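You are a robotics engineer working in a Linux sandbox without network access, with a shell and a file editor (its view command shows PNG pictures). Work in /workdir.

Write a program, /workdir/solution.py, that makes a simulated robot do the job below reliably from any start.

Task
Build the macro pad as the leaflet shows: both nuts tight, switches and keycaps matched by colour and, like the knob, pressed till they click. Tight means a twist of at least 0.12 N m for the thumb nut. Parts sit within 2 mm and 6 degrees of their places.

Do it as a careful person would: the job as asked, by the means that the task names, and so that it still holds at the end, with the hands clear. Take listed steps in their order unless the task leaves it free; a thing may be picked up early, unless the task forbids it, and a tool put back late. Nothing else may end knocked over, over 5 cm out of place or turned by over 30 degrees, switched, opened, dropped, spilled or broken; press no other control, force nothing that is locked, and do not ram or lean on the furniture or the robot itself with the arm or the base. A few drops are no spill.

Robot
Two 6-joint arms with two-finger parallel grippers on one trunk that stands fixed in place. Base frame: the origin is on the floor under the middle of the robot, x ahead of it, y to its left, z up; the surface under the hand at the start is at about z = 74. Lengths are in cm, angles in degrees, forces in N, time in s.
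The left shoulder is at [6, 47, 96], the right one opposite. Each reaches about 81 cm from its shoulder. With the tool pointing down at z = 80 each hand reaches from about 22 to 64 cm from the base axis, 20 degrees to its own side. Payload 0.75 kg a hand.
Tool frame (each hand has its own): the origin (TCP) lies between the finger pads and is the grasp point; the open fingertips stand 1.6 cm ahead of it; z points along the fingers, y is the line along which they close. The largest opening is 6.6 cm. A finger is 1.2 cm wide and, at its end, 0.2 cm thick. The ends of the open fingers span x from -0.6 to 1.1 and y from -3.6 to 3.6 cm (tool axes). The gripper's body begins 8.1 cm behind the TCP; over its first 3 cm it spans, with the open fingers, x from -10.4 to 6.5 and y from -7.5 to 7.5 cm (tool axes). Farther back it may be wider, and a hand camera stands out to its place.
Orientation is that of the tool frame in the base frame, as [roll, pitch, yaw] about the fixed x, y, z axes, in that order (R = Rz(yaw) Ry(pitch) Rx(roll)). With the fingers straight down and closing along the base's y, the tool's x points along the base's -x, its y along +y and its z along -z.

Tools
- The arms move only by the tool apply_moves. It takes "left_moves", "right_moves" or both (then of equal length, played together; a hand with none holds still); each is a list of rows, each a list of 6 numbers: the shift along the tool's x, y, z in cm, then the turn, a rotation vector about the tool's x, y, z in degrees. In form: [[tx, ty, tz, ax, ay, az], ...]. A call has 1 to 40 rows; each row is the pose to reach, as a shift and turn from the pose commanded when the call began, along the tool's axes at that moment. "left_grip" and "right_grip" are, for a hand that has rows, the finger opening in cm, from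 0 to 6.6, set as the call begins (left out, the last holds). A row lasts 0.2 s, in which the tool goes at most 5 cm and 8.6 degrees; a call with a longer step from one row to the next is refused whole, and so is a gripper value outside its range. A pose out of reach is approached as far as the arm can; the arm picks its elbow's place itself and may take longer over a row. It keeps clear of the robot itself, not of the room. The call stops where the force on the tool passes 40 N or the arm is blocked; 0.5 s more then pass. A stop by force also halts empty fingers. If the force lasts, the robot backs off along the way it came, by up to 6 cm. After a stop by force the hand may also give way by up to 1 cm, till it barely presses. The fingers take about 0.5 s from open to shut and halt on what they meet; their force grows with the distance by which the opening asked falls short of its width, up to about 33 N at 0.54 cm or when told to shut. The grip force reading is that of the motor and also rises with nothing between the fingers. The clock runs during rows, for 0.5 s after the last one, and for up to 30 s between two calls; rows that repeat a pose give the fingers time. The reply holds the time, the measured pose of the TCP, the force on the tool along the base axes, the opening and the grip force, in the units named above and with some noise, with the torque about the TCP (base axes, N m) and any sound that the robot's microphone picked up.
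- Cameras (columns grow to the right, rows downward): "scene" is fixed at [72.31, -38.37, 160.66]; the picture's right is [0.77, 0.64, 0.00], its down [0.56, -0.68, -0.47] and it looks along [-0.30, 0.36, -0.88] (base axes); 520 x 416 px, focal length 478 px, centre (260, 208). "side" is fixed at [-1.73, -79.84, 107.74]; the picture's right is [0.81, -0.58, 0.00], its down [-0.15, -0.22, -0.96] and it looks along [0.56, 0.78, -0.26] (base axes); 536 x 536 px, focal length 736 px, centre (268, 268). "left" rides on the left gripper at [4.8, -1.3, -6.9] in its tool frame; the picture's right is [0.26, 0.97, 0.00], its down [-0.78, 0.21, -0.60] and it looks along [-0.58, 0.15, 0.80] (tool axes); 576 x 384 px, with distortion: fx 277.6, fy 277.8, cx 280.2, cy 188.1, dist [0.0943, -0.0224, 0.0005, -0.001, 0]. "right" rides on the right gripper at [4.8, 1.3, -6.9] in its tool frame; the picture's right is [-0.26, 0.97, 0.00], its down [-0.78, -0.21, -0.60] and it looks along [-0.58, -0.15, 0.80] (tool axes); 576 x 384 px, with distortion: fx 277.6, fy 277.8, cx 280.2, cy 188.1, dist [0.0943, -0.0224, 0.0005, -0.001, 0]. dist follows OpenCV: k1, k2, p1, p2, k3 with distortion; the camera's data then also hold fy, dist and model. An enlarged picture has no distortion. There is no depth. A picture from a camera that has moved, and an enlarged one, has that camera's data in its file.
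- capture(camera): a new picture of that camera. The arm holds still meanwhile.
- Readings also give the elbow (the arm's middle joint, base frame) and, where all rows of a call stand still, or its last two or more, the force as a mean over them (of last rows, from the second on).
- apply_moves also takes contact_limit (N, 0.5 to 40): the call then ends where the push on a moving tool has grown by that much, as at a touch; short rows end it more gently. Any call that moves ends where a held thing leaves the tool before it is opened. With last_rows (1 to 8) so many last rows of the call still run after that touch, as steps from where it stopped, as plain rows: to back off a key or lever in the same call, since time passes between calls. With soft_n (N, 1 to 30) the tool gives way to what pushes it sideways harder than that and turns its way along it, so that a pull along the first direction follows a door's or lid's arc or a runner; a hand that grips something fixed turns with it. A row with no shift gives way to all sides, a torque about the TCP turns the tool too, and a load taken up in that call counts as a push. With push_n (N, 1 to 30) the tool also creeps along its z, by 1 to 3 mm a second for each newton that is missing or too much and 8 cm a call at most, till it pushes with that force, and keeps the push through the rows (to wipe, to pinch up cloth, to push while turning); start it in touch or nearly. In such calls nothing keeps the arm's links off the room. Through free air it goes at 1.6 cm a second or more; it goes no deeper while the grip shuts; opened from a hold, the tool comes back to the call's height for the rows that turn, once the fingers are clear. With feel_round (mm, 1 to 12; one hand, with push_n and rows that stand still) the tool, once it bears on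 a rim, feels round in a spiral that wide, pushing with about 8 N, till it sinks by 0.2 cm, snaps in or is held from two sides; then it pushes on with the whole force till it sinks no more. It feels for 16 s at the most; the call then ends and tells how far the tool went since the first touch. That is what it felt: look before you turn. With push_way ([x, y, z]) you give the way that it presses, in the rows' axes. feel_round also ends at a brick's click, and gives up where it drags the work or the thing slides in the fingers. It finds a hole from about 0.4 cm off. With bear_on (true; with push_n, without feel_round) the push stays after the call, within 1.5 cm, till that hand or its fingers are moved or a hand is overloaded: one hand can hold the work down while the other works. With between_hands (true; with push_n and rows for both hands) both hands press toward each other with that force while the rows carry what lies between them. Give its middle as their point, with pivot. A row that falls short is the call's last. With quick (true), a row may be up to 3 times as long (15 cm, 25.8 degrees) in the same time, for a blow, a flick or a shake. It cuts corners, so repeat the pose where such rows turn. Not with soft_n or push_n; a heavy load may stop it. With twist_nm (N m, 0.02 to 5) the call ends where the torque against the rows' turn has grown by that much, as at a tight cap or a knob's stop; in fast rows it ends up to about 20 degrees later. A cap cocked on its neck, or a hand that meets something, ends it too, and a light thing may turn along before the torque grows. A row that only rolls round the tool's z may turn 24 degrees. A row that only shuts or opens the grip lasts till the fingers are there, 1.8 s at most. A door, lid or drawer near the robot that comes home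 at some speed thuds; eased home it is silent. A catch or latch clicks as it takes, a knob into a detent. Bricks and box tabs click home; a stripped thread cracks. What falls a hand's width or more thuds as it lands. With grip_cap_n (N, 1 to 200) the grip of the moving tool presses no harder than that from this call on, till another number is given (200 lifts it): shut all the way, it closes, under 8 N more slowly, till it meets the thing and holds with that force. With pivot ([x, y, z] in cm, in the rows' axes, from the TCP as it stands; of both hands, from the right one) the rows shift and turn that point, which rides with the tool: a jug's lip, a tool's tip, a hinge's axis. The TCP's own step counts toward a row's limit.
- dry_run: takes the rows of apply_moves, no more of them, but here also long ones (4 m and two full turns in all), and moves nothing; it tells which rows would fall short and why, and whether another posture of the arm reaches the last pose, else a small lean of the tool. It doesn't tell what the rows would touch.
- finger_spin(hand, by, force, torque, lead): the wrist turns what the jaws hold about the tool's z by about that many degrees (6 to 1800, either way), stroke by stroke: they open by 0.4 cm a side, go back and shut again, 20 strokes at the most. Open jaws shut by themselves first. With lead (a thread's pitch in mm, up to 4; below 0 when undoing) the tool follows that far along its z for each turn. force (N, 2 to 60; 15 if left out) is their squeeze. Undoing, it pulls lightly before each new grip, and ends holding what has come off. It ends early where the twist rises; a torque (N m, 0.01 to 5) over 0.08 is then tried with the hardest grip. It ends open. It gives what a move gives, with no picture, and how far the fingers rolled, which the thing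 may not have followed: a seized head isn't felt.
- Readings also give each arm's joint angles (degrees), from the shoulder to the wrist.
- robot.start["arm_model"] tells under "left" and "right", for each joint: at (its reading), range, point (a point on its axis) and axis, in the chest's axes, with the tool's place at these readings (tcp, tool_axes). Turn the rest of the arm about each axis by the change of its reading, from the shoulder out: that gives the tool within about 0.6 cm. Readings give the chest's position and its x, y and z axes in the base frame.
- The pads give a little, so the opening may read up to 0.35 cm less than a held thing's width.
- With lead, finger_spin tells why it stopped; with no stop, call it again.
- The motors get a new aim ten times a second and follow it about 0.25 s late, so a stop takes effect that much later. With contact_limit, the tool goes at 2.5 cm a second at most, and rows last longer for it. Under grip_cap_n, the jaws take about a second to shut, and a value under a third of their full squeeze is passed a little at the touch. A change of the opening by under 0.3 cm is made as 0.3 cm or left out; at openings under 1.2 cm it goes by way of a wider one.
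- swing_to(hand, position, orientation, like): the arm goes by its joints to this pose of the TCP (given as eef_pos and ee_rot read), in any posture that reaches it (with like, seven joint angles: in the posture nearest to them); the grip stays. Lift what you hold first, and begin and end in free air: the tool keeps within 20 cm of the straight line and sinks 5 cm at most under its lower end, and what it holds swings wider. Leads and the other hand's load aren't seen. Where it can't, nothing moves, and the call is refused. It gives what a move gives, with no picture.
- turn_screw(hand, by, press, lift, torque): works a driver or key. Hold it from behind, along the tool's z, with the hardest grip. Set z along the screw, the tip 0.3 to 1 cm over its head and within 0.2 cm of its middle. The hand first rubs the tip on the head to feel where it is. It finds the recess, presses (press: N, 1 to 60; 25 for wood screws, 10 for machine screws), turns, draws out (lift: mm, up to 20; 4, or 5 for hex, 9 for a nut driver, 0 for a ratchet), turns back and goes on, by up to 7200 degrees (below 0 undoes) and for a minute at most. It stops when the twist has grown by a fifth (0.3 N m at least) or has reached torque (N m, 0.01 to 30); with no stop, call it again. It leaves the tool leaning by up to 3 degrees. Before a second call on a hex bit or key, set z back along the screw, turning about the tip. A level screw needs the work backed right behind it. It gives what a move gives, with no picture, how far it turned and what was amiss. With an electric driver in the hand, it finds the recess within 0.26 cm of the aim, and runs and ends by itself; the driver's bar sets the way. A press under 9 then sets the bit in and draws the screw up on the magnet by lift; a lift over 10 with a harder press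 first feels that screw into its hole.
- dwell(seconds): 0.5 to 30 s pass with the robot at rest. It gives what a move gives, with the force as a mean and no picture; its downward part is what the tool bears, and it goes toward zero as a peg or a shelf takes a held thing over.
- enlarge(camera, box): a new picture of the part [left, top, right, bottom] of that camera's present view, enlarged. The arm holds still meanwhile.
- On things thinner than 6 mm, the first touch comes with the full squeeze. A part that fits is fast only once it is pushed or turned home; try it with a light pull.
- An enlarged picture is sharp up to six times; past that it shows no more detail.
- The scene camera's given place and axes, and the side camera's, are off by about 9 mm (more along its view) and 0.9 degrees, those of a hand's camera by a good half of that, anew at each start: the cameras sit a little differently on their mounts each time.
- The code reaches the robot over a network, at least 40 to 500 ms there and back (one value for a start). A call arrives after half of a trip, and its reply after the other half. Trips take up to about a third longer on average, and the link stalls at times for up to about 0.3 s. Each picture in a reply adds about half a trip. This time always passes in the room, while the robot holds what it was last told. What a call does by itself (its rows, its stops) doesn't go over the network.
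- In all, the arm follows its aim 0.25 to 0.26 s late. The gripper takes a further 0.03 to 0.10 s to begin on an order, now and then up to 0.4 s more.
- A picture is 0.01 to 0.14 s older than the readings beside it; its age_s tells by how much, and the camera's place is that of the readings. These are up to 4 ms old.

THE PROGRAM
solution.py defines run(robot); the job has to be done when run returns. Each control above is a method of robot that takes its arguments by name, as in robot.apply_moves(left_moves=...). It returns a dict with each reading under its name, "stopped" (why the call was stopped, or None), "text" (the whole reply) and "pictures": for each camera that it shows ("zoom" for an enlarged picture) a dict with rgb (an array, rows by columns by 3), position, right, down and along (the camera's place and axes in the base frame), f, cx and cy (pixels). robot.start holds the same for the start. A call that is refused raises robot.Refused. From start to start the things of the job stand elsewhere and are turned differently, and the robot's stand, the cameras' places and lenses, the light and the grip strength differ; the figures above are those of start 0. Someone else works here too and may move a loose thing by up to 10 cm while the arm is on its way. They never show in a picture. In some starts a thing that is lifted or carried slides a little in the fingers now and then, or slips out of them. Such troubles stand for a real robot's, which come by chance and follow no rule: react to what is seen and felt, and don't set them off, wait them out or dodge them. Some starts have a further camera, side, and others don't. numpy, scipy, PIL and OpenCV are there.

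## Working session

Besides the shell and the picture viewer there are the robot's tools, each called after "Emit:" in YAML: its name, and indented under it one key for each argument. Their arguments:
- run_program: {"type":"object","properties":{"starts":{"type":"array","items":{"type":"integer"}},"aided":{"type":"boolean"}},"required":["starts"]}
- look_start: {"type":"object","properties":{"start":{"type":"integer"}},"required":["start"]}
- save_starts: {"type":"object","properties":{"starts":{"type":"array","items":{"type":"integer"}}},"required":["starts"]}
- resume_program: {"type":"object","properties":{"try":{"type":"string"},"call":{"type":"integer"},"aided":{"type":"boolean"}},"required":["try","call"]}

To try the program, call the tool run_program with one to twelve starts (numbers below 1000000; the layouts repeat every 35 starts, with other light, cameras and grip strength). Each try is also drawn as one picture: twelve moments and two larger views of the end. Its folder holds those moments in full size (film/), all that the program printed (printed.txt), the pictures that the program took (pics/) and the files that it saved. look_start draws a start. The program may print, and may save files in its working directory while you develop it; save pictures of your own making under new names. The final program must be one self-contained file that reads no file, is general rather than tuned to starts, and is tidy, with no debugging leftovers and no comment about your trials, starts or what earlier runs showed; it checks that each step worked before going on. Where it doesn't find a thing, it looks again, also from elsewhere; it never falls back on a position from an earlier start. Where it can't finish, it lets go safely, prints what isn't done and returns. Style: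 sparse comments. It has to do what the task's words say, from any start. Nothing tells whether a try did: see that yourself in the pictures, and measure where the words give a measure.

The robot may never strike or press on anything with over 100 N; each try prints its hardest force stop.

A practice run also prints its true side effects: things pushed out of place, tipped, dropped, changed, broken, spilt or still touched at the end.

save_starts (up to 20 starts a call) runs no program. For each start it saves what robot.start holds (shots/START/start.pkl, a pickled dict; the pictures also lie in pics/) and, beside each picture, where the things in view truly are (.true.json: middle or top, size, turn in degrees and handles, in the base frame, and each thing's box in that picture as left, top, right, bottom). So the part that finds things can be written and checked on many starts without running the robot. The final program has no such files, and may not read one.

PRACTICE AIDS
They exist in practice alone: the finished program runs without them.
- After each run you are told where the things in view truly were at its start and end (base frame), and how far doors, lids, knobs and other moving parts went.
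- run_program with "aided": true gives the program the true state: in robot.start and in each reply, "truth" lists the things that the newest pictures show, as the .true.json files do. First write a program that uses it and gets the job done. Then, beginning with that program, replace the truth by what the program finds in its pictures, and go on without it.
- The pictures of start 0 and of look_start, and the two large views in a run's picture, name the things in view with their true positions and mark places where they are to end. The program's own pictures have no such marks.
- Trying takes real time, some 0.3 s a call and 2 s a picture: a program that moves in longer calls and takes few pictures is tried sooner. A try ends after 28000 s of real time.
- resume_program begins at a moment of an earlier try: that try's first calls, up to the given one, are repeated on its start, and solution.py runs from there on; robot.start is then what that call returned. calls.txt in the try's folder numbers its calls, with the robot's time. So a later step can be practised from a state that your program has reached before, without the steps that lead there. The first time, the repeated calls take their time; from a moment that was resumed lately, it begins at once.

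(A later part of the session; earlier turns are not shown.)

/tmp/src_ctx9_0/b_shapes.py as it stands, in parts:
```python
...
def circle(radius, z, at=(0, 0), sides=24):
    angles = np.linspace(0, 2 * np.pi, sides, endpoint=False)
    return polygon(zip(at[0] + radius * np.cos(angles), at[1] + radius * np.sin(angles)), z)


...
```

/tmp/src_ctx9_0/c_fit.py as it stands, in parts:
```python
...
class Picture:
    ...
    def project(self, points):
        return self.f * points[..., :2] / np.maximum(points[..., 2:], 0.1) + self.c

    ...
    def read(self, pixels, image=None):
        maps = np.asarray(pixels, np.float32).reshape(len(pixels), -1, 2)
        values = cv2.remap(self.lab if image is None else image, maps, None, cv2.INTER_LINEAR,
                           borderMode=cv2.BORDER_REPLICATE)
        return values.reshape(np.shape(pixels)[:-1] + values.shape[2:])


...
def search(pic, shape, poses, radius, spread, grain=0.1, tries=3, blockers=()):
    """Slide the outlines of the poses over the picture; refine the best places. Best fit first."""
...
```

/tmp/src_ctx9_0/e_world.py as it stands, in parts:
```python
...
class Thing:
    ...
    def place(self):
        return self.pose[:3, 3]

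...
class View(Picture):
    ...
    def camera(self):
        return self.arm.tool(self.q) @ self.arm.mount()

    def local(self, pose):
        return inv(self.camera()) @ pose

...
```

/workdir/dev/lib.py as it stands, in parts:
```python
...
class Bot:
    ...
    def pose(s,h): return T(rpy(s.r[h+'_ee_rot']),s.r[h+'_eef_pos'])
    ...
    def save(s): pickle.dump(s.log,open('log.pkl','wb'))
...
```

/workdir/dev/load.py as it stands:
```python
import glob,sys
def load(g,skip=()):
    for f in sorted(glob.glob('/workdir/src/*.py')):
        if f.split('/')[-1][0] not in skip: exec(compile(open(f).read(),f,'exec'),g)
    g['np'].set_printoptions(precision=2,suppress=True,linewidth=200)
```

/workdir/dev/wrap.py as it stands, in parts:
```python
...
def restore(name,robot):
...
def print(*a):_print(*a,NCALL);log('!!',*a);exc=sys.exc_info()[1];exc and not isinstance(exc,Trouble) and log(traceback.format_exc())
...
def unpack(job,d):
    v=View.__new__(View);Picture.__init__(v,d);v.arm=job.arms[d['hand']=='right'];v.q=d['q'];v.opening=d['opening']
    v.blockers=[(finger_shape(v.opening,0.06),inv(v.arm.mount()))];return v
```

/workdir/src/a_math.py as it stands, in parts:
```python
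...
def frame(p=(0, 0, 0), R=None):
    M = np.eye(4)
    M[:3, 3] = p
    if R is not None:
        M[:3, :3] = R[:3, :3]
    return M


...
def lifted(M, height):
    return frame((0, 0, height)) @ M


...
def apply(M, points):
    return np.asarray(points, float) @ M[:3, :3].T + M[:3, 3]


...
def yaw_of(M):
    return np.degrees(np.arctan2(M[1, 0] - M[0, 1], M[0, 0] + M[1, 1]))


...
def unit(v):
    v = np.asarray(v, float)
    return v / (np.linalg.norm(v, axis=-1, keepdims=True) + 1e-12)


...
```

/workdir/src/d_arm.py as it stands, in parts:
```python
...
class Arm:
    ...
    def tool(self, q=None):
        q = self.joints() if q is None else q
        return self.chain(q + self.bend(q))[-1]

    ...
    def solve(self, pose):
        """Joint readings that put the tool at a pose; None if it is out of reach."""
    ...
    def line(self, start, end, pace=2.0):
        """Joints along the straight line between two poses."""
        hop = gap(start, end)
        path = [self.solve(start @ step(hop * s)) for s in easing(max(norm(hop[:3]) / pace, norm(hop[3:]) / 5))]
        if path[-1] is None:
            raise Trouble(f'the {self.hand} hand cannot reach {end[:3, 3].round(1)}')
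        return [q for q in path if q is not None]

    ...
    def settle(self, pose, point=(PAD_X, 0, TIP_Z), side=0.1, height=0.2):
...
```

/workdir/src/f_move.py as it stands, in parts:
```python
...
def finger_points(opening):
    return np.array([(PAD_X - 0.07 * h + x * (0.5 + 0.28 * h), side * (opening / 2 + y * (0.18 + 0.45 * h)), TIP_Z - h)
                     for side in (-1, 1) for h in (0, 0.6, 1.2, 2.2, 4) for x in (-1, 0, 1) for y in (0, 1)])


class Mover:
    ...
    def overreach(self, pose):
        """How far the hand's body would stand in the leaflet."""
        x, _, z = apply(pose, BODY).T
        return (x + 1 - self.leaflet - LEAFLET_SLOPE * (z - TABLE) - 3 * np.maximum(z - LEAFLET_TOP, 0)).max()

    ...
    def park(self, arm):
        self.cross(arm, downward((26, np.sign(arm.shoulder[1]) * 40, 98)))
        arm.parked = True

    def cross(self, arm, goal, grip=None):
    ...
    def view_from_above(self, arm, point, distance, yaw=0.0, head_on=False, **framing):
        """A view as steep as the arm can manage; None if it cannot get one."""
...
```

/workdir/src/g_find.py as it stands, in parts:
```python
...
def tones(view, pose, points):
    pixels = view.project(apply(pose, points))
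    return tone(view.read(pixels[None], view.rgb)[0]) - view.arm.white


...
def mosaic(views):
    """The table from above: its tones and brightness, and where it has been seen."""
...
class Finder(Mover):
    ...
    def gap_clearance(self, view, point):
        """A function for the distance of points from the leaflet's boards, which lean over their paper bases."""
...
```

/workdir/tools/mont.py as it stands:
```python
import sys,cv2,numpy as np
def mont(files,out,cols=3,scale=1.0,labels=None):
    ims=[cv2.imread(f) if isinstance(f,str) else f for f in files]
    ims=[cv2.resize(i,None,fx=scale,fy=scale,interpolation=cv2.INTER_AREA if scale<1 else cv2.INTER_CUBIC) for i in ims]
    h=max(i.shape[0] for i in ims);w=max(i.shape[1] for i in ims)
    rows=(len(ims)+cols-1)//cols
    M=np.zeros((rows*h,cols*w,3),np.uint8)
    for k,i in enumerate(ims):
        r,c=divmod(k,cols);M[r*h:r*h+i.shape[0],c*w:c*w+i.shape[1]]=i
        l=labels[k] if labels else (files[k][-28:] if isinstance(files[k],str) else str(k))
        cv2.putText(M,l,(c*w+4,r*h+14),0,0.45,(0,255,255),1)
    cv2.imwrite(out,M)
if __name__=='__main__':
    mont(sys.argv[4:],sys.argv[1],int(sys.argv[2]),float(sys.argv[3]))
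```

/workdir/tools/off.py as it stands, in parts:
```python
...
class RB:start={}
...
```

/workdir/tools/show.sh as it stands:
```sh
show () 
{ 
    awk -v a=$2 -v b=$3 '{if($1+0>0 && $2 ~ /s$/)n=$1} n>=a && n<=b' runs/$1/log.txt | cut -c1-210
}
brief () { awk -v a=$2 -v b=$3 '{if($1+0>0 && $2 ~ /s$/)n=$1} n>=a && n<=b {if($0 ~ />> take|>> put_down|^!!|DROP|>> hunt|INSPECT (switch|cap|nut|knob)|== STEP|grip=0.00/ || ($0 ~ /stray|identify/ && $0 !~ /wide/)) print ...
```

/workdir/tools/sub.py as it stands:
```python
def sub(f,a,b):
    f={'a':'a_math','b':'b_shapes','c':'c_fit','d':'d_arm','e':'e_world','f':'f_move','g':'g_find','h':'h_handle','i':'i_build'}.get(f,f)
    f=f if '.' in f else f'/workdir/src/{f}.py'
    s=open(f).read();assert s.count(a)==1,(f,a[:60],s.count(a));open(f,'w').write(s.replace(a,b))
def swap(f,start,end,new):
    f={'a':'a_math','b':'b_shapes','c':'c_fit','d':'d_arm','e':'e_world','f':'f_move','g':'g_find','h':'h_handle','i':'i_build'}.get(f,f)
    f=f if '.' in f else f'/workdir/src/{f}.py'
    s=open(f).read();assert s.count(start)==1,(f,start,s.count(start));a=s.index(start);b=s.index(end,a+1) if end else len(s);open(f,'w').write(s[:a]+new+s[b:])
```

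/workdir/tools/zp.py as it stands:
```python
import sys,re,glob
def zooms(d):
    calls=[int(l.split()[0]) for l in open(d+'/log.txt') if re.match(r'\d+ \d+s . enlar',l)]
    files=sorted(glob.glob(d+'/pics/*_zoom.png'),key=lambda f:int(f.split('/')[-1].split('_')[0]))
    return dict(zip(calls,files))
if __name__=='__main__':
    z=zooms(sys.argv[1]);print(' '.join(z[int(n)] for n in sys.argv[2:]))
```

Emit:
run_program:
  starts: [89,92,95,116,120]

```text
start 89: the program ran to its end; ended at 276 s after 165 calls; force stops 0; side effects: none; picture: runs/043_start89/film.png
truly, at the start (base frame, cm): macro pad case middle [47.0, 15.8, 75.6], turned 107.0 degrees; circuit board middle [38.9, 45.9, 75.3], turned 47.0 degrees; switch plate middle [49.6, 33.7, 75.5], turned -116.0 degrees; thumb nut middle [31.2, 8.7, 74.5], turned 171.0 degrees; thumb nut middle [32.6, 12.6, 74.5], turned 104.0 degrees; pad switch middle [37.8, 3.1, 74.8], turned 143.0 degrees; pad switch middle [30.0, 2.8, 74.8], turned -82.0 degrees; pad switch middle [27.6, -9.2, 74.8], turned -61.0 degrees; pad switch middle [48.7, -25.7, 74.8], turned 15.0 degrees; pad switch middle [38.6, 11.4, 74.8], turned -84.0 degrees; pad switch middle [33.7, -6.1, 74.8], turned -95.0 degrees; pad switch middle [54.5, -10.1, 74.8], turned -101.0 degrees; pad keycap middle [45.2, 2.4, 74.6], turned 21.0 degrees; pad keycap middle [46.5, -4.3, 74.6], turned -91.0 degrees; pad keycap middle [37.8, -9.9, 74.6], turned -111.0 degrees; pad keycap middle [47.7, -21.6, 74.6], turned 110.0 degrees
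truly, at the end (base frame, cm): macro pad case middle [47.0, 15.8, 75.6], turned 107.0 degrees; circuit board middle [38.9, 45.9, 75.3], turned 47.0 degrees; switch plate middle [49.6, 33.7, 75.5], turned -116.0 degrees; thumb nut middle [31.2, 8.7, 74.5], turned 171.0 degrees; thumb nut middle [32.6, 12.6, 74.5], turned 104.0 degrees; pad switch middle [37.8, 3.1, 74.8], turned 143.0 degrees; pad switch middle [30.0, 2.8, 74.8], turned -82.0 degrees; pad switch middle [27.6, -9.2, 74.8], turned -61.0 degrees; pad switch middle [48.7, -25.7, 74.8], turned 15.0 degrees; pad switch middle [38.6, 11.4, 74.8], turned -84.0 degrees; pad switch middle [33.7, -6.1, 74.8], turned -95.0 degrees; pad switch middle [54.5, -10.1, 74.8], turned -101.0 degrees; pad keycap middle [45.2, 2.4, 74.6], turned 21.0 degrees; pad keycap middle [46.5, -4.3, 74.6], turned -91.0 degrees; pad keycap middle [37.8, -9.9, 74.6], turned -111.0 degrees; pad keycap middle [47.7, -21.6, 74.6], turned 110.0 degrees
green cap True [103]
pink cap True [123]
knob: no way to take the knob [126]
knob: no way to take the knob [131]
knob: no way to take the knob [136]
knob: no way to take the knob [141]
knob: no way to take the knob [146]
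knob: no way to take the knob [151]
knob: no way to take the knob [156]
knob: no way to take the knob [161]
knob False [161]

start 92: the program ran to its end; ended at 208 s after 120 calls; force stops 0; side effects: none; picture: runs/043_start92/film.png
truly, at the start (base frame, cm): macro pad case middle [46.6, 11.1, 75.6], turned -87.0 degrees; circuit board middle [29.5, 30.4, 76.0], turned 70.0 degrees; switch plate middle [45.0, 31.0, 75.5], turned -77.0 degrees; thumb nut middle [31.7, 10.7, 74.5], turned -26.0 degrees; thumb nut middle [40.3, 7.8, 74.5], turned 179.0 degrees; pad switch middle [30.6, 3.2, 74.8], turned -42.0 degrees; pad switch middle [22.7, -4.2, 74.8], turned 62.0 degrees; pad switch middle [36.3, -24.1, 74.8], turned 134.0 degrees; pad switch middle [27.4, -19.8, 74.8], turned 40.0 degrees; pad switch middle [52.8, 7.1, 74.8], turned -170.0 degrees; pad switch middle [45.7, -0.3, 74.8], turned -93.0 degrees; pad switch middle [33.8, -11.1, 74.8], turned -60.0 degrees; pad keycap middle [40.1, -5.1, 74.6], turned -179.0 degrees; pad keycap middle [47.6, -5.6, 74.6], turned -83.0 degrees; pad keycap middle [42.4, -9.0, 74.6], turned -136.0 degrees; pad keycap middle [43.2, -19.2, 74.6], turned -91.0 degrees
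truly, at the end (base frame, cm): macro pad case middle [46.6, 11.1, 75.6], turned -87.0 degrees; circuit board middle [29.5, 30.4, 76.0], turned 70.0 degrees; switch plate middle [45.0, 31.0, 75.5], turned -77.0 degrees; thumb nut middle [31.7, 10.7, 74.5], turned -26.0 degrees; thumb nut middle [40.3, 7.8, 74.5], turned 179.0 degrees; pad switch middle [30.6, 3.2, 74.8], turned -42.0 degrees; pad switch middle [22.7, -4.2, 74.8], turned 62.0 degrees; pad switch middle [36.3, -24.1, 74.8], turned 134.0 degrees; pad switch middle [27.4, -19.8, 74.8], turned 40.0 degrees; pad switch middle [52.8, 7.1, 74.8], turned -170.0 degrees; pad switch middle [45.7, -0.3, 74.8], turned -93.0 degrees; pad switch middle [33.8, -11.1, 74.8], turned -60.0 degrees; pad keycap middle [40.1, -5.1, 74.6], turned -179.0 degrees; pad keycap middle [47.6, -5.6, 74.6], turned -83.0 degrees; pad keycap middle [42.4, -9.0, 74.6], turned -136.0 degrees; pad keycap middle [43.2, -19.2, 74.6], turned -91.0 degrees
knob: no way to take the knob [81]
knob: no way to take the knob [86]
knob: no way to take the knob [91]
knob: no way to take the knob [96]
knob: no way to take the knob [101]
knob: no way to take the knob [106]
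knob: no way to take the knob [111]
knob: no way to take the knob [116]
knob False [116]

start 95: the program ran to its end; ended at 218 s after 108 calls; force stops 0; side effects: none; picture: runs/043_start95/film.png
truly, at the start (base frame, cm): macro pad case middle [50.2, 16.1, 75.6], turned -77.0 degrees; circuit board middle [29.2, 28.3, 75.3], turned 116.0 degrees; switch plate middle [48.3, 34.7, 75.5], turned -103.0 degrees; thumb nut middle [26.7, 13.7, 74.5], turned -167.0 degrees; thumb nut middle [38.2, -0.4, 74.5], turned -59.0 degrees; pad switch middle [38.8, 6.2, 74.8], turned 116.0 degrees; pad switch middle [26.3, 9.4, 74.8], turned -73.0 degrees; pad switch middle [39.2, -11.0, 74.8], turned -124.0 degrees; pad switch middle [37.8, -16.4, 74.8], turned -48.0 degrees; pad switch middle [31.5, 11.0, 74.8], turned -122.0 degrees; pad switch middle [39.3, -4.3, 74.8], turned -123.0 degrees; pad switch middle [31.4, 0.6, 74.8], turned -97.0 degrees; pad keycap middle [43.7, -0.2, 74.6], turned -78.0 degrees; pad keycap middle [43.3, -4.2, 74.6], turned -78.0 degrees; pad keycap middle [46.0, -14.8, 74.6], turned 150.0 degrees; pad keycap middle [46.4, -20.7, 74.6], turned -70.0 degrees
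truly, at the end (base frame, cm): macro pad case middle [50.2, 16.1, 75.6], turned -77.0 degrees; circuit board middle [29.2, 28.3, 75.3], turned 116.0 degrees; switch plate middle [48.3, 34.7, 75.5], turned -103.0 degrees; thumb nut middle [26.7, 13.7, 74.5], turned -167.0 degrees; thumb nut middle [38.2, -0.4, 74.5], turned -59.0 degrees; pad switch middle [38.8, 6.2, 74.8], turned 116.0 degrees; pad switch middle [26.3, 9.4, 74.8], turned -73.0 degrees; pad switch middle [39.2, -11.0, 74.8], turned -124.0 degrees; pad switch middle [37.8, -16.4, 74.8], turned -48.0 degrees; pad switch middle [31.5, 11.0, 74.8], turned -122.0 degrees; pad switch middle [39.3, -4.3, 74.8], turned -123.0 degrees; pad switch middle [31.4, 0.6, 74.8], turned -97.0 degrees; pad keycap middle [43.7, -0.2, 74.6], turned -78.0 degrees; pad keycap middle [43.3, -4.2, 74.6], turned -78.0 degrees; pad keycap middle [46.0, -14.8, 74.6], turned 150.0 degrees; pad keycap middle [46.4, -20.7, 74.6], turned -70.0 degrees
knob True [104]

start 116: the program ran to its end; ended at 250 s after 132 calls; force stops 0; side effects: none; picture: runs/043_start116/film.png
truly, at the start (base frame, cm): macro pad case middle [52.4, 13.8, 75.6], turned -162.0 degrees; circuit board middle [45.5, 36.6, 76.1], turned -55.0 degrees; switch plate middle [54.5, 31.6, 75.5], turned -67.0 degrees; thumb nut middle [33.7, 15.8, 74.5], turned 158.0 degrees; thumb nut middle [31.2, 4.8, 74.5], turned 60.0 degrees; pad switch middle [39.6, 4.3, 74.8], turned -177.0 degrees; pad switch middle [40.3, -10.1, 74.8], turned 7.0 degrees; pad switch middle [44.4, -8.9, 74.8], turned -84.0 degrees; pad switch middle [40.6, -28.4, 74.8], turned 169.0 degrees; pad switch middle [54.5, 0.6, 74.8], turned -71.0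 degrees; pad switch middle [45.9, -3.6, 74.8], turned -115.0 degrees; pad switch middle [48.0, -17.7, 74.8], turned -75.0 degrees; pad keycap middle [48.2, 4.1, 74.6], turned -93.0 degrees; pad keycap middle [59.1, 0.5, 74.6], turned -24.0 degrees; pad keycap middle [45.7, -12.5, 74.6], turned -78.0 degrees; pad keycap middle [55.0, -30.5, 74.6], turned -37.0 degrees
truly, at the end (base frame, cm): macro pad case middle [52.4, 13.8, 75.6], turned -162.0 degrees; circuit board middle [45.5, 36.6, 76.1], turned -55.0 degrees; switch plate middle [54.5, 31.6, 75.5], turned -67.0 degrees; thumb nut middle [33.7, 15.8, 74.5], turned 158.0 degrees; thumb nut middle [31.2, 4.8, 74.5], turned 60.0 degrees; pad switch middle [39.6, 4.3, 74.8], turned -177.0 degrees; pad switch middle [40.3, -10.1, 74.8], turned 7.0 degrees; pad switch middle [44.4, -8.9, 74.8], turned -84.0 degrees; pad switch middle [40.6, -28.4, 74.8], turned 169.0 degrees; pad switch middle [54.5, 0.6, 74.8], turned -71.0 degrees; pad switch middle [45.9, -3.6, 74.8], turned -115.0 degrees; pad switch middle [48.0, -17.7, 74.8], turned -75.0 degrees; pad keycap middle [48.2, 4.1, 74.6], turned -93.0 degrees; pad keycap middle [59.1, 0.5, 74.6], turned -24.0 degrees; pad keycap middle [45.7, -12.5, 74.6], turned -78.0 degrees; pad keycap middle [55.0, -30.5, 74.6], turned -37.0 degrees
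knob: the right hand cannot reach [39.6  7.8 79.1] [109]
knob True [128]

start 120: the program ran to its end; ended at 292 s after 164 calls; force stops 0; side effects: none; picture: runs/043_start120/film.png
truly, at the start (base frame, cm): macro pad case middle [50.0, 5.6, 75.6], turned -82.0 degrees; circuit board middle [39.5, 2.9, 75.3], turned 72.0 degrees; switch plate middle [49.7, 31.2, 75.5], turned -105.0 degrees; thumb nut middle [41.2, 21.6, 74.5], turned 165.0 degrees; thumb nut middle [33.3, 5.8, 74.5], turned -77.0 degrees; pad switch middle [29.9, 1.5, 74.8], turned 120.0 degrees; pad switch middle [33.7, -5.7, 74.8], turned -96.0 degrees; pad switch middle [38.4, -5.5, 74.8], turned -82.0 degrees; pad switch middle [33.0, -23.6, 74.8], turned 47.0 degrees; pad switch middle [44.1, -10.6, 74.8], turned -164.0 degrees; pad switch middle [59.2, -4.0, 74.8], turned -50.0 degrees; pad switch middle [43.2, -15.8, 74.8], turned -92.0 degrees; pad keycap middle [49.4, -9.0, 74.6], turned -111.0 degrees; pad keycap middle [45.3, -6.8, 74.6], turned -142.0 degrees; pad keycap middle [55.2, -6.0, 74.6], turned -69.0 degrees; pad keycap middle [46.1, -24.3, 74.6], turned -80.0 degrees
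truly, at the end (base frame, cm): macro pad case middle [50.0, 5.6, 75.6], turned -82.0 degrees; circuit board middle [39.5, 2.9, 75.3], turned 72.0 degrees; switch plate middle [49.7, 31.2, 75.5], turned -105.0 degrees; thumb nut middle [41.2, 21.6, 74.5], turned 165.0 degrees; thumb nut middle [33.3, 5.8, 74.5], turned -77.0 degrees; pad switch middle [29.9, 1.5, 74.8], turned 120.0 degrees; pad switch middle [33.7, -5.7, 74.8], turned -96.0 degrees; pad switch middle [38.4, -5.5, 74.8], turned -82.0 degrees; pad switch middle [33.0, -23.6, 74.8], turned 47.0 degrees; pad switch middle [44.1, -10.6, 74.8], turned -164.0 degrees; pad switch middle [59.2, -4.0, 74.8], turned -50.0 degrees; pad switch middle [43.2, -15.8, 74.8], turned -92.0 degrees; pad keycap middle [49.4, -9.0, 74.6], turned -111.0 degrees; pad keycap middle [45.3, -6.8, 74.6], turned -142.0 degrees; pad keycap middle [55.2, -6.0, 74.6], turned -69.0 degrees; pad keycap middle [46.1, -24.3, 74.6], turned -80.0 degrees
knob True [160]
```

```bash
cd /workdir; grep -h "CLEAR" runs/043_*/log.txt; . tools/show.sh; brief 043_start116 84 130 | cut -c1-200 | head -50; ls runs/043_start89 runs/043_start92 | tr '\n' ' '
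```

```text
CLEAR [np.float64(1.68), np.float64(1.78)] [ 27.8  60.6  58.1 -28.2  24.8  37.8] [ 27.7   60.71  57.93 -27.18  24.65  36.75]
CLEAR [np.float64(13.25), np.float64(13.12)] [46.1 47.2 75.8  0.7 57.1  1.1] [46.23 46.91 76.41  0.2  56.21  1.43]
CLEAR [np.float64(2.54), np.float64(2.49)] [ 33.   61.5  58.9 -38.2  19.3  45.8] [ 33.06  61.47  58.99 -38.3   19.19  45.89]
CLEAR [np.float64(1.61), np.float64(1.69)] [ 33.7  55.5  68.5 -42.2  22.4  66.1] [ 33.57  55.47  68.25 -40.49  22.49  64.24]
87: 87 169s r apply 3r grip=0.00 -> [67.81, -18.87, 75.95] F[-3.3, -0.8, 2.1] Tz0.01 w1.76 g33.2 
88: >> put_down [120]
109: !! knob: the right hand cannot reach [39.6 7.8 79.1]
111: >> take knob way(left a255 l0 sl0 p1 o3.2 c0.0 [41. 10.]) [155]
114: identify knob 0.59 291 [ 0.06 0.41 0.25 0.11 0.49 -1.34] 
114: stray None knob 0.59 [41.37 10.83 74.55] tilt 0 
119: 119 225s l apply 3r grip=0.00 -> [41.51, 10.15, 75.64] F[-3.1, 3.6, 4.7] Tz0.01 w1.78 g33.2 
120: >> put_down [170]
128: !! knob True
runs/043_start89: 126_s1.pkl 131_s1.pkl 136_s1.pkl 141_s1.pkl 146_s1.pkl 151_s1.pkl 156_s1.pkl 161_s1.pkl calls.txt film film.png gap126.pkl gap131.pkl gap136.pkl gap141.pkl gap146.pkl gap151.pkl gap156.pkl gap161.pkl log.txt ov pics printed.txt scene113.png scene89.png solution.py  runs/043_start92: 101_s1.pkl 106_s1.pkl 111_s1.pkl 116_s1.pkl 81_s1.pkl 86_s1.pkl 91_s1.pkl 96_s1.pkl calls.txt film film.png gap101.pkl gap106.pkl gap111.pkl gap116.pkl gap81.pkl gap86.pkl gap91.pkl gap96.pkl log.txt ov pics printed.txt solution.py 
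```

```bash
cd /workdir && cat > /tmp/g4.py <<'EOF'
exec(open('/workdir/tools/off.py').read())
LOWEST,HIGHEST=LOWEST-50,HIGHEST+50
ims=[]
for d in ('043_start89','043_start92'):
    f=sorted(glob.glob(f'runs/{d}/gap*.pkl'),key=lambda f:int(re.search(r'gap(\d+)',f)[1]))[0];n=int(re.search(r'gap(\d+)',f)[1])
    job=restore(f'runs/{d}/{n}_s1.pkl',RB());v=unpack(job,pickle.load(open(f,'rb'))[0])
    knob=[t for t in job.loose if t.kind=='knob'][0]
    arm=job.helper;cl=job.gap_clearance(v,knob.place)
    print(d,knob.place,job.leaflet,v.camera()[:3,3].round(1))
    shade,light,seen=mosaic([v]);rgb=v.read(v.project(apply(inv(v.camera()),GRID)),v.rgb)*seen[...,None]
    wood = np.median(tones(v, v.local(frame(knob.place)), circle(2.2, 0)), 0)
    paper = np.uint8((shade @ wood < 0.5 * wood @ wood) & (GRID[..., 0] > job.leaflet - 2))
    paper = np.maximum.accumulate(cv2.morphologyEx(paper, cv2.MORPH_OPEN, np.ones((11, 11))))
    for x in (58,59,60,62,65,68,71):
        row=paper[int((x-16)*4)];e=np.flatnonzero(np.diff(row.astype(int)));print('  x',x,GRID[0,e,1]+.125)
    print('  foot',[(float(y),float(16+.25*((1-paper[:,int((y+44)*4)]).sum()-.5))) for y in np.arange(-32,0,3)])
    sl=np.s_[150:,50:190]
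    ims.append(np.hstack([cv2.resize(v.rgb,(600,400)),cv2.resize(np.uint8(rgb*(1-0.3*paper[...,None]*(1,0,1)))[sl][::-1,::-1],(683,400),interpolation=0)]))
    for lean in (47,52,55,58):
        R=[]
        for h,aside in itertools.product(range(-36,45,2),(0,-.9,.9,-1.8,1.8)):
            w=Way(arm,knob,h-yaw_of(knob.pose),lean);P=lifted(knob.pose@w.local@frame((0,aside,0)),.35)
            b=apply(P,np.r_[RAIL,BODY[6:]]);q=arm.solve(P)
            R.append((float(round(cl(np.r_[b,apply(P,finger_points(min(6.6,3.2+2*abs(aside))))]),2)),h,aside,float(round(b[:,2].min()-74,1)),None if q is None else q.round(1)))
        print(lean,*sorted(R,key=lambda r:-r[0])[:2])
Image.fromarray(np.vstack(ims)).save('view/g1.png')
EOF
python /tmp/g4.py
```

```text
043_start89 [ 69.07 -12.64  74.  ] 58.75 [ 49.2 -12.6  99.2]
  x 58 []
  x 59 []
  x 60 []
  x 62 []
  x 65 []
  x 68 []
  x 71 []
  foot [(-32.0, 56.875), (-29.0, 56.875), (-26.0, 56.875), (-23.0, 56.875), (-20.0, 56.875), (-17.0, 56.875), (-14.0, 56.875), (-11.0, 56.875), (-8.0, 56.875), (-5.0, 56.875), (-2.0, 56.875)]
47 (-0.12, -36, 0, 2.6, None) (-0.12, -36, -0.9, 2.6, None)
52 (-0.12, -36, 0, 1.8, None) (-0.12, -36, -0.9, 1.8, None)
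55 (-0.12, -36, 0, 1.4, None) (-0.12, -36, -0.9, 1.4, None)
58 (-0.12, -36, 0, 0.9, None) (-0.12, -36, -0.9, 0.9, None)
043_start92 [ 69.51 -16.    74.  ] 58.5 [ 49.6 -15.9  99.2]
  x 58 []
  x 59 []
  x 60 []
  x 62 []
  x 65 []
  x 68 []
  x 71 []
  foot [(-32.0, 56.625), (-29.0, 56.625), (-26.0, 56.625), (-23.0, 56.625), (-20.0, 56.625), (-17.0, 56.625), (-14.0, 56.625), (-11.0, 56.625), (-8.0, 56.625), (-5.0, 56.625), (-2.0, 56.625)]
47 (-0.12, -36, 0, 2.7, None) (-0.12, -36, -0.9, 2.7, None)
52 (-0.12, -36, 0, 1.8, None) (-0.12, -36, -0.9, 1.8, None)
55 (-0.12, -36, 0, 1.4, None) (-0.12, -36, -0.9, 1.4, None)
58 (-0.12, -36, 0, 0.9, None) (-0.12, -36, -0.9, 0.9, None)
```

View /workdir/view/g1.png

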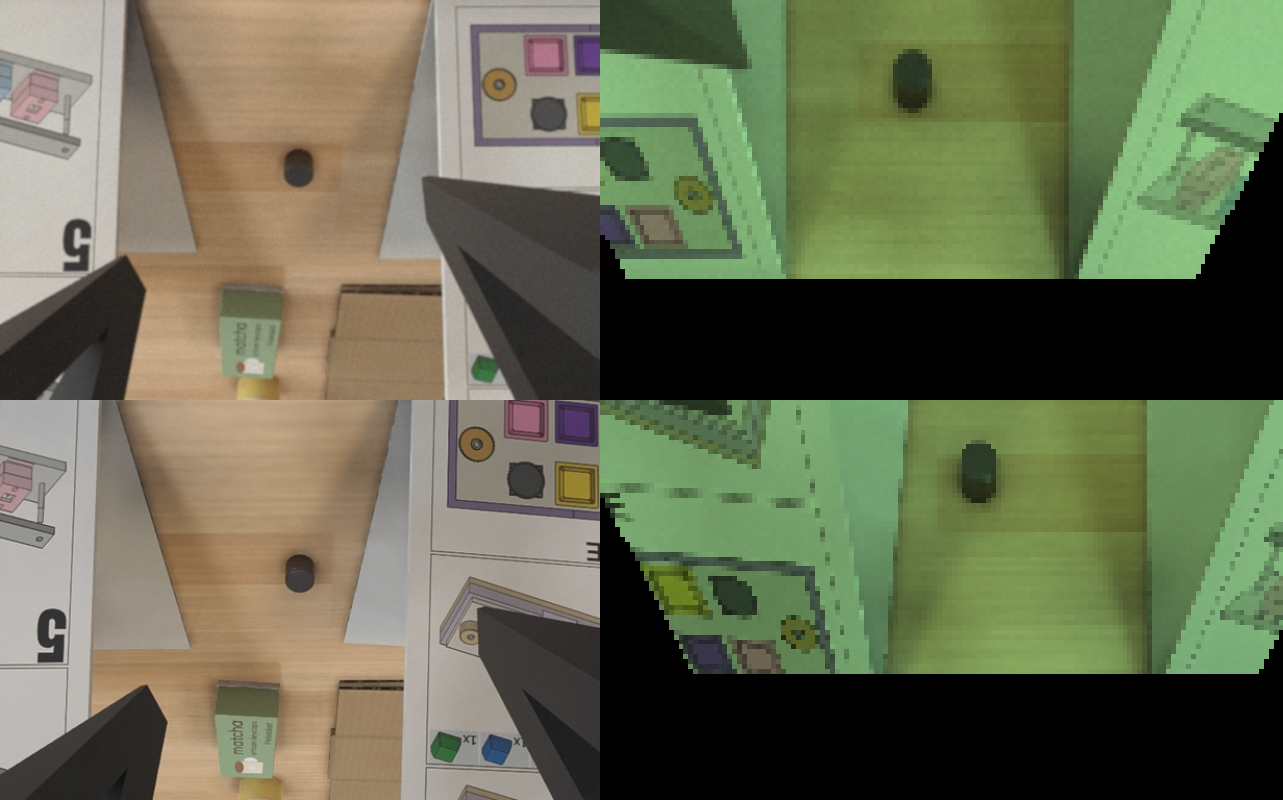

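```bash
cd /workdir && cat > /tmp/e3.py <<'EOF'
from sub import sub,swap
sub('h','view = self.view_from_above(arm, thing.place - (4, 0, 0), 30, head_on=True, width=36)','view = self.view_from_above(arm, np.array([self.leaflet + 2, thing.place[1], TABLE]), 34, head_on=True, width=40)')
EOF
PYTHONPATH=tools python /tmp/e3.py; sed -i 's/^    arm=job.helper;cl=job.gap_clearance(v,knob.place)/    arm=job.helper;_m=globals().setdefault("M0",mosaic)\n    def mosaic(vs):\n        a,b,c=_m(vs);i=int((60.25-16)*4);j=int((job.leaflet-16)*4);a[j:i]=a[i];a[:j]=(.15,-.19);return a,b,c\n    cl=job.gap_clearance(v,knob.place)/' /tmp/g4.py && python /tmp/g4.py; . tools/show.sh; show 043_start116 88 110 | cut -c1-170 | head -40
```

```text
043_start89 [ 69.07 -12.64  74.  ] 58.75 [ 49.2 -12.6  99.2]
  x 58 []
  x 59 [-20.62  -6.38]
  x 60 [-20.62  -6.38]
  x 62 [-20.62  -6.38]
  x 65 [-20.62  -6.38]
  x 68 [-20.62  -6.38]
  x 71 [-20.62  -6.38]
  foot [(-32.0, 58.625), (-29.0, 58.625), (-26.0, 58.625), (-23.0, 58.625), (-20.0, 73.875), (-17.0, 73.875), (-14.0, 73.875), (-11.0, 73.875), (-8.0, 73.875), (-5.0, 58.625), (-2.0, 58.625)]
47 (-0.12, -36, 0, 2.6, None) (-0.12, -36, -0.9, 2.6, None)
52 (0.09, 8, 0.9, 1.8, array([ 36.6,  67.9,  48.9, -58.4,  24. ,  72.3])) (-0.03, 16, 1.8, 1.8, array([ 35.3,  66. ,  52.9, -55.2,  16. ,  64.3]))
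55 (0.16, 8, 0.9, 1.4, array([ 36.9,  67.5,  51.7, -70. ,  22.4,  83.9])) (0.12, 6, 0.9, 1.4, array([ 37.5,  68.3,  49.9, -68.8,  24.9,  83.8]))
58 (0.39, 6, 0.9, 0.9, array([ 37.8,  68.2,  52.2, -79.7,  24.4,  94.7])) (0.19, 4, 0.9, 0.9, array([ 38.3,  69.1,  50.2, -77.4,  26.8,  93.6]))
043_start92 [ 69.51 -16.    74.  ] 58.5 [ 49.6 -15.9  99.2]
  x 58 []
  x 59 [-24.62 -11.38]
  x 60 [-24.62 -11.38]
  x 62 [-24.62 -11.38]
  x 65 [-24.62 -11.62]
  x 68 [-24.62 -11.88]
  x 71 [-24.62 -12.12]
  foot [(-32.0, 58.375), (-29.0, 58.375), (-26.0, 58.375), (-23.0, 73.875), (-20.0, 73.875), (-17.0, 73.875), (-14.0, 73.875), (-11.0, 58.375), (-8.0, 58.375), (-5.0, 58.375), (-2.0, 58.375)]
47 (-0.12, -36, 0, 2.7, None) (-0.12, -36, -0.9, 2.7, None)
52 (-0.12, -36, 0, 1.8, None) (-0.12, -36, -0.9, 1.8, None)
55 (-0.12, -36, 0, 1.4, None) (-0.12, -36, -0.9, 1.4, None)
58 (-0.12, -36, 0, 0.9, None) (-0.12, -36, -0.9, 0.9, None)
88 171s r apply 5r -> [67.68, -18.88, 78.31] F[6.9, 4.2, -3.9] Tz0.04 w1.76 g32.9 
<< take True
>> put_down  [120]
89 173s r apply 4r -> [66.3, -18.94, 78.21] F[7.8, 4.2, -2.9] Tz0.01 w1.76 g33.2 
90 178s r apply 25r -> [40.51, 8.91, 79.0] F[-2.0, -2.6, 0.4] Tz-0.02 w1.76 g33.2 
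91 178s r enlar camera=right box=[217, 84, 356, 177] 
      fit knob 0.56 271 [-0.12  0.01 -0.02 -0.13  1.18 -0.37] 
      search knob 0.56 271 [-0.12  0.02 -0.02  0.11  1.17 -0.43] 
92 181s r apply 6r -> [40.83, 9.02, 76.23] F[-3.9, -4.3, 2.0] Tz0.05 w1.76 g33.1 
93 182s r apply 2r -> [40.68, 9.07, 76.14] F[-4.0, -5.2, 0.7] Tz-0.06 w1.76 g33.4 
94 183s r apply 2r -> [40.68, 9.2, 76.17] F[-2.1, -2.8, 2.3] Tz-0.04 w1.76 g32.7 
95 184s r apply 2r -> [40.79, 9.1, 75.98] F[-3.0, -4.8, 1.9] Tz0.03 w1.76 g33.5 
96 186s r apply 2r -> [40.75, 9.17, 75.92] F[-2.5, -3.1, 3.2] Tz-0.01 w1.76 g32.6 
97 187s r apply 2r -> [40.73, 9.2, 75.92] F[-4.7, -6.7, 4.3] Tz-0.04 w1.76 g32.5 
98 188s r apply 2r -> [40.73, 9.26, 75.93] F[-3.6, -5.2, 4.6] Tz-0.03 w1.76 g32.7 
99 189s r apply 2r -> [40.84, 9.32, 75.92] F[-3.3, -5.6, 4.3] Tz0.0 w1.76 g33.3 
100 190s r apply 2r -> [40.85, 9.42, 75.89] F[1.3, 0.7, 5.5] Tz0.0 w1.76 g33.6 
101 192s r apply 2r -> [40.85, 9.42, 75.89] F[0.2, 0.4, 4.4] Tz-0.02 w1.76 g33.4 
102 193s r apply 2r -> [40.85, 9.41, 75.88] F[1.0, -0.5, 5.0] Tz0.08 w1.76 g33.1 
103 194s r apply 2r -> [40.84, 9.41, 75.89] F[0.0, 0.9, 5.0] Tz-0.05 w1.76 g32.6 
104 195s r apply 2r -> [40.84, 9.42, 75.88] F[0.0, 0.2, 5.3] Tz-0.04 w1.76 g32.9 
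105 196s r apply 2r -> [40.84, 9.42, 75.88] F[-2.2, -0.4, 5.8] Tz-0.05 w1.76 g33.4 
106 198s r apply 2r -> [40.84, 9.43, 75.88] F[-0.9, -1.2, 5.7] Tz-0.01 w1.76 g32.8 
107 199s r apply 2r -> [40.85, 9.44, 75.88] F[-1.3, -2.3, 7.2] Tz-0.03 w1.76 g32.9 
      sink 0.41 [-0.16 -0.45 -0.41] [ 0.16  1.27 -0.17]
108 200s r apply 1r -> [40.85, 9.5, 75.92] F[-1.1, -1.6, -0.6] Tz-0.03 w1.76 g33.1 
109 201s r apply 2r grip=3.11 -> [40.88, 9.45, 75.9] F[-0.6, -1.9, -0.6] Tz0.03 w3.16 g0.1 
!! knob: the right hand cannot reach [39.6  7.8 79.1]
>> recover [152]
110 202s r apply 1r -> [40.88, 9.46, 75.92] F[-1.4, -1.4, 0.1] Tz0.04 w3.16 g0.0 
```

```bash
cd /workdir && cat > /tmp/e4.py <<'EOF'
from sub import sub,swap
sub('d','np.array([-120, -95, 22, -100, 12, -168.0]), np.array([120, 69.4, 165, 100, 120, 168.0])','np.array([-120, -95, 22, -115, 8, -168.0]), np.array([120, 69.4, 165, 115, 120, 168.0])')
sub('f','if q is None or q[1] > 67.5 or q[2] < 36 or abs(q[5]) > 160 or self.overreach(pose) > 0:','if q is None or q[1] > 67.5 or q[2] < 36 or q[4] < 12 or np.any(np.abs(q[3::2]) > (100, 160)) or self.overreach(pose) > 0:')
sub('h','if q is not None and q[2] > 30 and','if q is not None and q[2] > 30 and q[4] > 12 and')
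EOF
PYTHONPATH=tools python /tmp/e4.py; cat > solution.py <<'EOF'
import sys; sys.path.insert(0,'/workdir/dev')
from load import load; load(globals())
from PIL import Image
def run(robot):
    job=Job(robot);arm=job.helper;job.park(job.builder)
    c=robot.start['pictures']['side'];eye=np.array(c['position']);P=np.array([33,-33,100.]);d=unit(P-eye)
    out=[]
    z=unit(np.cross(d,np.cross(-UP,d)))
    for R,ax in ((np.c_[d,np.cross(z,d),z],1),(np.c_[np.cross(d,z),d,z],0),(np.c_[np.cross(-d,z),-d,z],0)):
        pose=frame(P,R)@frame((0,0,9))
        if arm.solve(pose) is None:print('no',ax);continue
        job.cross(arm,pose,6.6);arm.settle(pose)
        T=arm.tool();q=apply(T,(0,0,-7))-eye
        zz=q@np.array(c['along']);u=c['cx']+c['f']*q@np.array(c['right'])/zz;v=c['cy']+c['f']*q@np.array(c['down'])/zz
        h=c['f']*13.5/zz;H,W=c['rgb'].shape[:2];u,v=np.clip(u,h,W-h),np.clip(v,h,H-h)
        p=robot.enlarge(camera='side',box=[int(u-h),int(v-h),int(u+h),int(v+h)])['pictures']['zoom']
        g=np.mgrid[-13:13:1/30,-19:3:1/30].T;pts=np.zeros(g.shape[:2]+(3,));pts[...,ax]=g[...,0];pts[...,2]=g[...,1]
        w=apply(T,pts)-p['position'];zz=w@np.array(p['along'])
        im=cv2.remap(p['rgb'],np.float32(p['cx']+p['f']*(w@np.array(p['right']))/zz),np.float32(p['cy']+p['f']*(w@np.array(p['down']))/zz),cv2.INTER_LINEAR)
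        im=np.uint8(255*(im/255)**.55);im[::30,::3]=(255,0,0);im[::3,::30]=(255,0,0);im[19*30]=im[:,13*30]=(0,255,0);im[11*30]=(0,0,255)
        out.append(im)
    Image.fromarray(np.hstack(out[:2])).save('hand.png')
EOF
```

```text
(no output)
```

Emit:
run_program:
  starts: [0]

```text
start 0: the program ran to its end; ended at 25 s after 10 calls; force stops 0; side effects: none; picture: runs/044_start0/film.png
truly, at the start (base frame, cm): macro pad case middle [53.7, -0.1, 75.6], turned -90.0 degrees; circuit board middle [40.5, 14.5, 76.4], turned -151.0 degrees; switch plate middle [49.5, 21.2, 75.5], turned -79.0 degrees; thumb nut middle [38.1, -16.1, 74.5], turned 19.0 degrees; thumb nut middle [44.8, 3.1, 74.5], turned -123.0 degrees; pad switch middle [36.9, -4.0, 74.8], turned 94.0 degrees; pad switch middle [33.4, -11.2, 74.8], turned -12.0 degrees; pad switch middle [37.4, -19.8, 74.8], turned 108.0 degrees; pad switch middle [28.1, -28.8, 74.8], turned 131.0 degrees; pad switch middle [46.0, -18.9, 74.8], turned -119.0 degrees; pad switch middle [38.4, -11.8, 74.8], turned -106.0 degrees; pad switch middle [42.9, -22.5, 74.8], turned -66.0 degrees; pad keycap middle [43.6, -8.2, 74.6], turned -169.0 degrees; pad keycap middle [53.5, -17.5, 74.6], turned -151.0 degrees; pad keycap middle [49.8, -24.3, 74.6], turned -92.0 degrees; pad keycap middle [51.7, -28.2, 74.6], turned -98.0 degrees
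truly, at the end (base frame, cm): macro pad case middle [53.7, -0.1, 75.6], turned -90.0 degrees; circuit board middle [40.5, 14.5, 76.4], turned -151.0 degrees; switch plate middle [49.5, 21.2, 75.5], turned -79.0 degrees; thumb nut middle [38.1, -16.1, 74.5], turned 19.0 degrees; thumb nut middle [44.8, 3.1, 74.5], turned -123.0 degrees; pad switch middle [36.9, -4.0, 74.8], turned 94.0 degrees; pad switch middle [33.4, -11.2, 74.8], turned -12.0 degrees; pad switch middle [37.4, -19.8, 74.8], turned 108.0 degrees; pad switch middle [28.1, -28.8, 74.8], turned 131.0 degrees; pad switch middle [46.0, -18.9, 74.8], turned -119.0 degrees; pad switch middle [38.4, -11.8, 74.8], turned -106.0 degrees; pad switch middle [42.9, -22.5, 74.8], turned -66.0 degrees; pad keycap middle [43.6, -8.2, 74.6], turned -169.0 degrees; pad keycap middle [53.5, -17.5, 74.6], turned -151.0 degrees; pad keycap middle [49.8, -24.3, 74.6], turned -92.0 degrees; pad keycap middle [51.7, -28.2, 74.6], turned -98.0 degrees
```

View /workdir/runs/044_start0/hand.png

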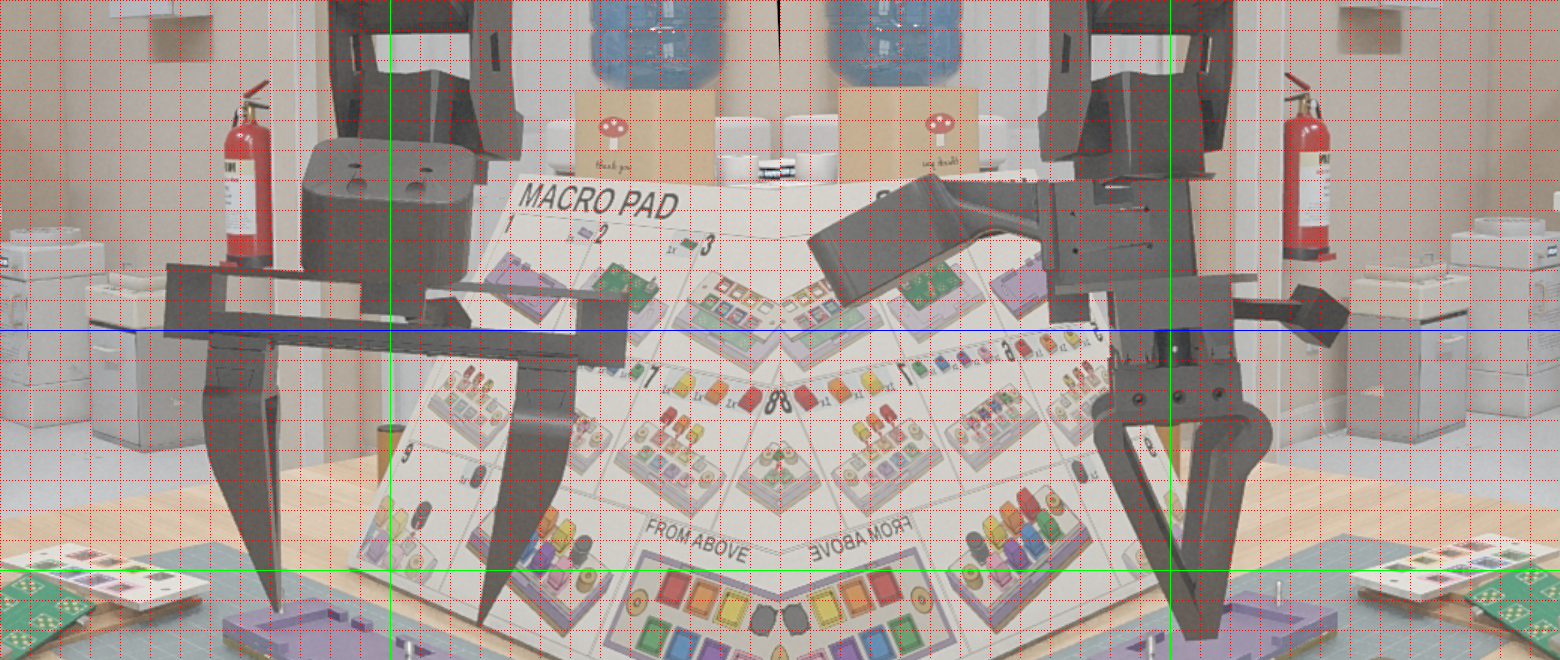

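```bash
cd /workdir; cat > /tmp/g5.py <<'EOF'
exec(open('/workdir/tools/off.py').read())
ims=[]
for d,ys in (('043_start89',(-20.62,-6.38)),('043_start92',(-24.62,))):
    f=sorted(glob.glob(f'runs/{d}/gap*.pkl'),key=lambda f:int(re.search(r'gap(\d+)',f)[1]))[0];n=int(re.search(r'gap(\d+)',f)[1])
    job=restore(f'runs/{d}/{n}_s1.pkl',RB());v=unpack(job,pickle.load(open(f,'rb'))[0])
    for y in ys:
        g=np.mgrid[54:70:1/28,92:73:-1/28].T;P=np.stack([g[...,0],np.full(g.shape[:2],y),g[...,1]],-1)
        im=v.read(v.project(apply(inv(v.camera()),P)),v.rgb).copy();im[::56,::4]=(255,0,0);im[::4,::56]=(255,0,0)
        cv2.line(im,(int((job.leaflet-54)*28),18*28),(int((job.leaflet-54+.42*18)*28),0),(0,0,255));ims.append(im)
Image.fromarray(np.hstack(ims)).save('view/g1.png')
EOF
python /tmp/g5.py
```

```text
(no output)
```

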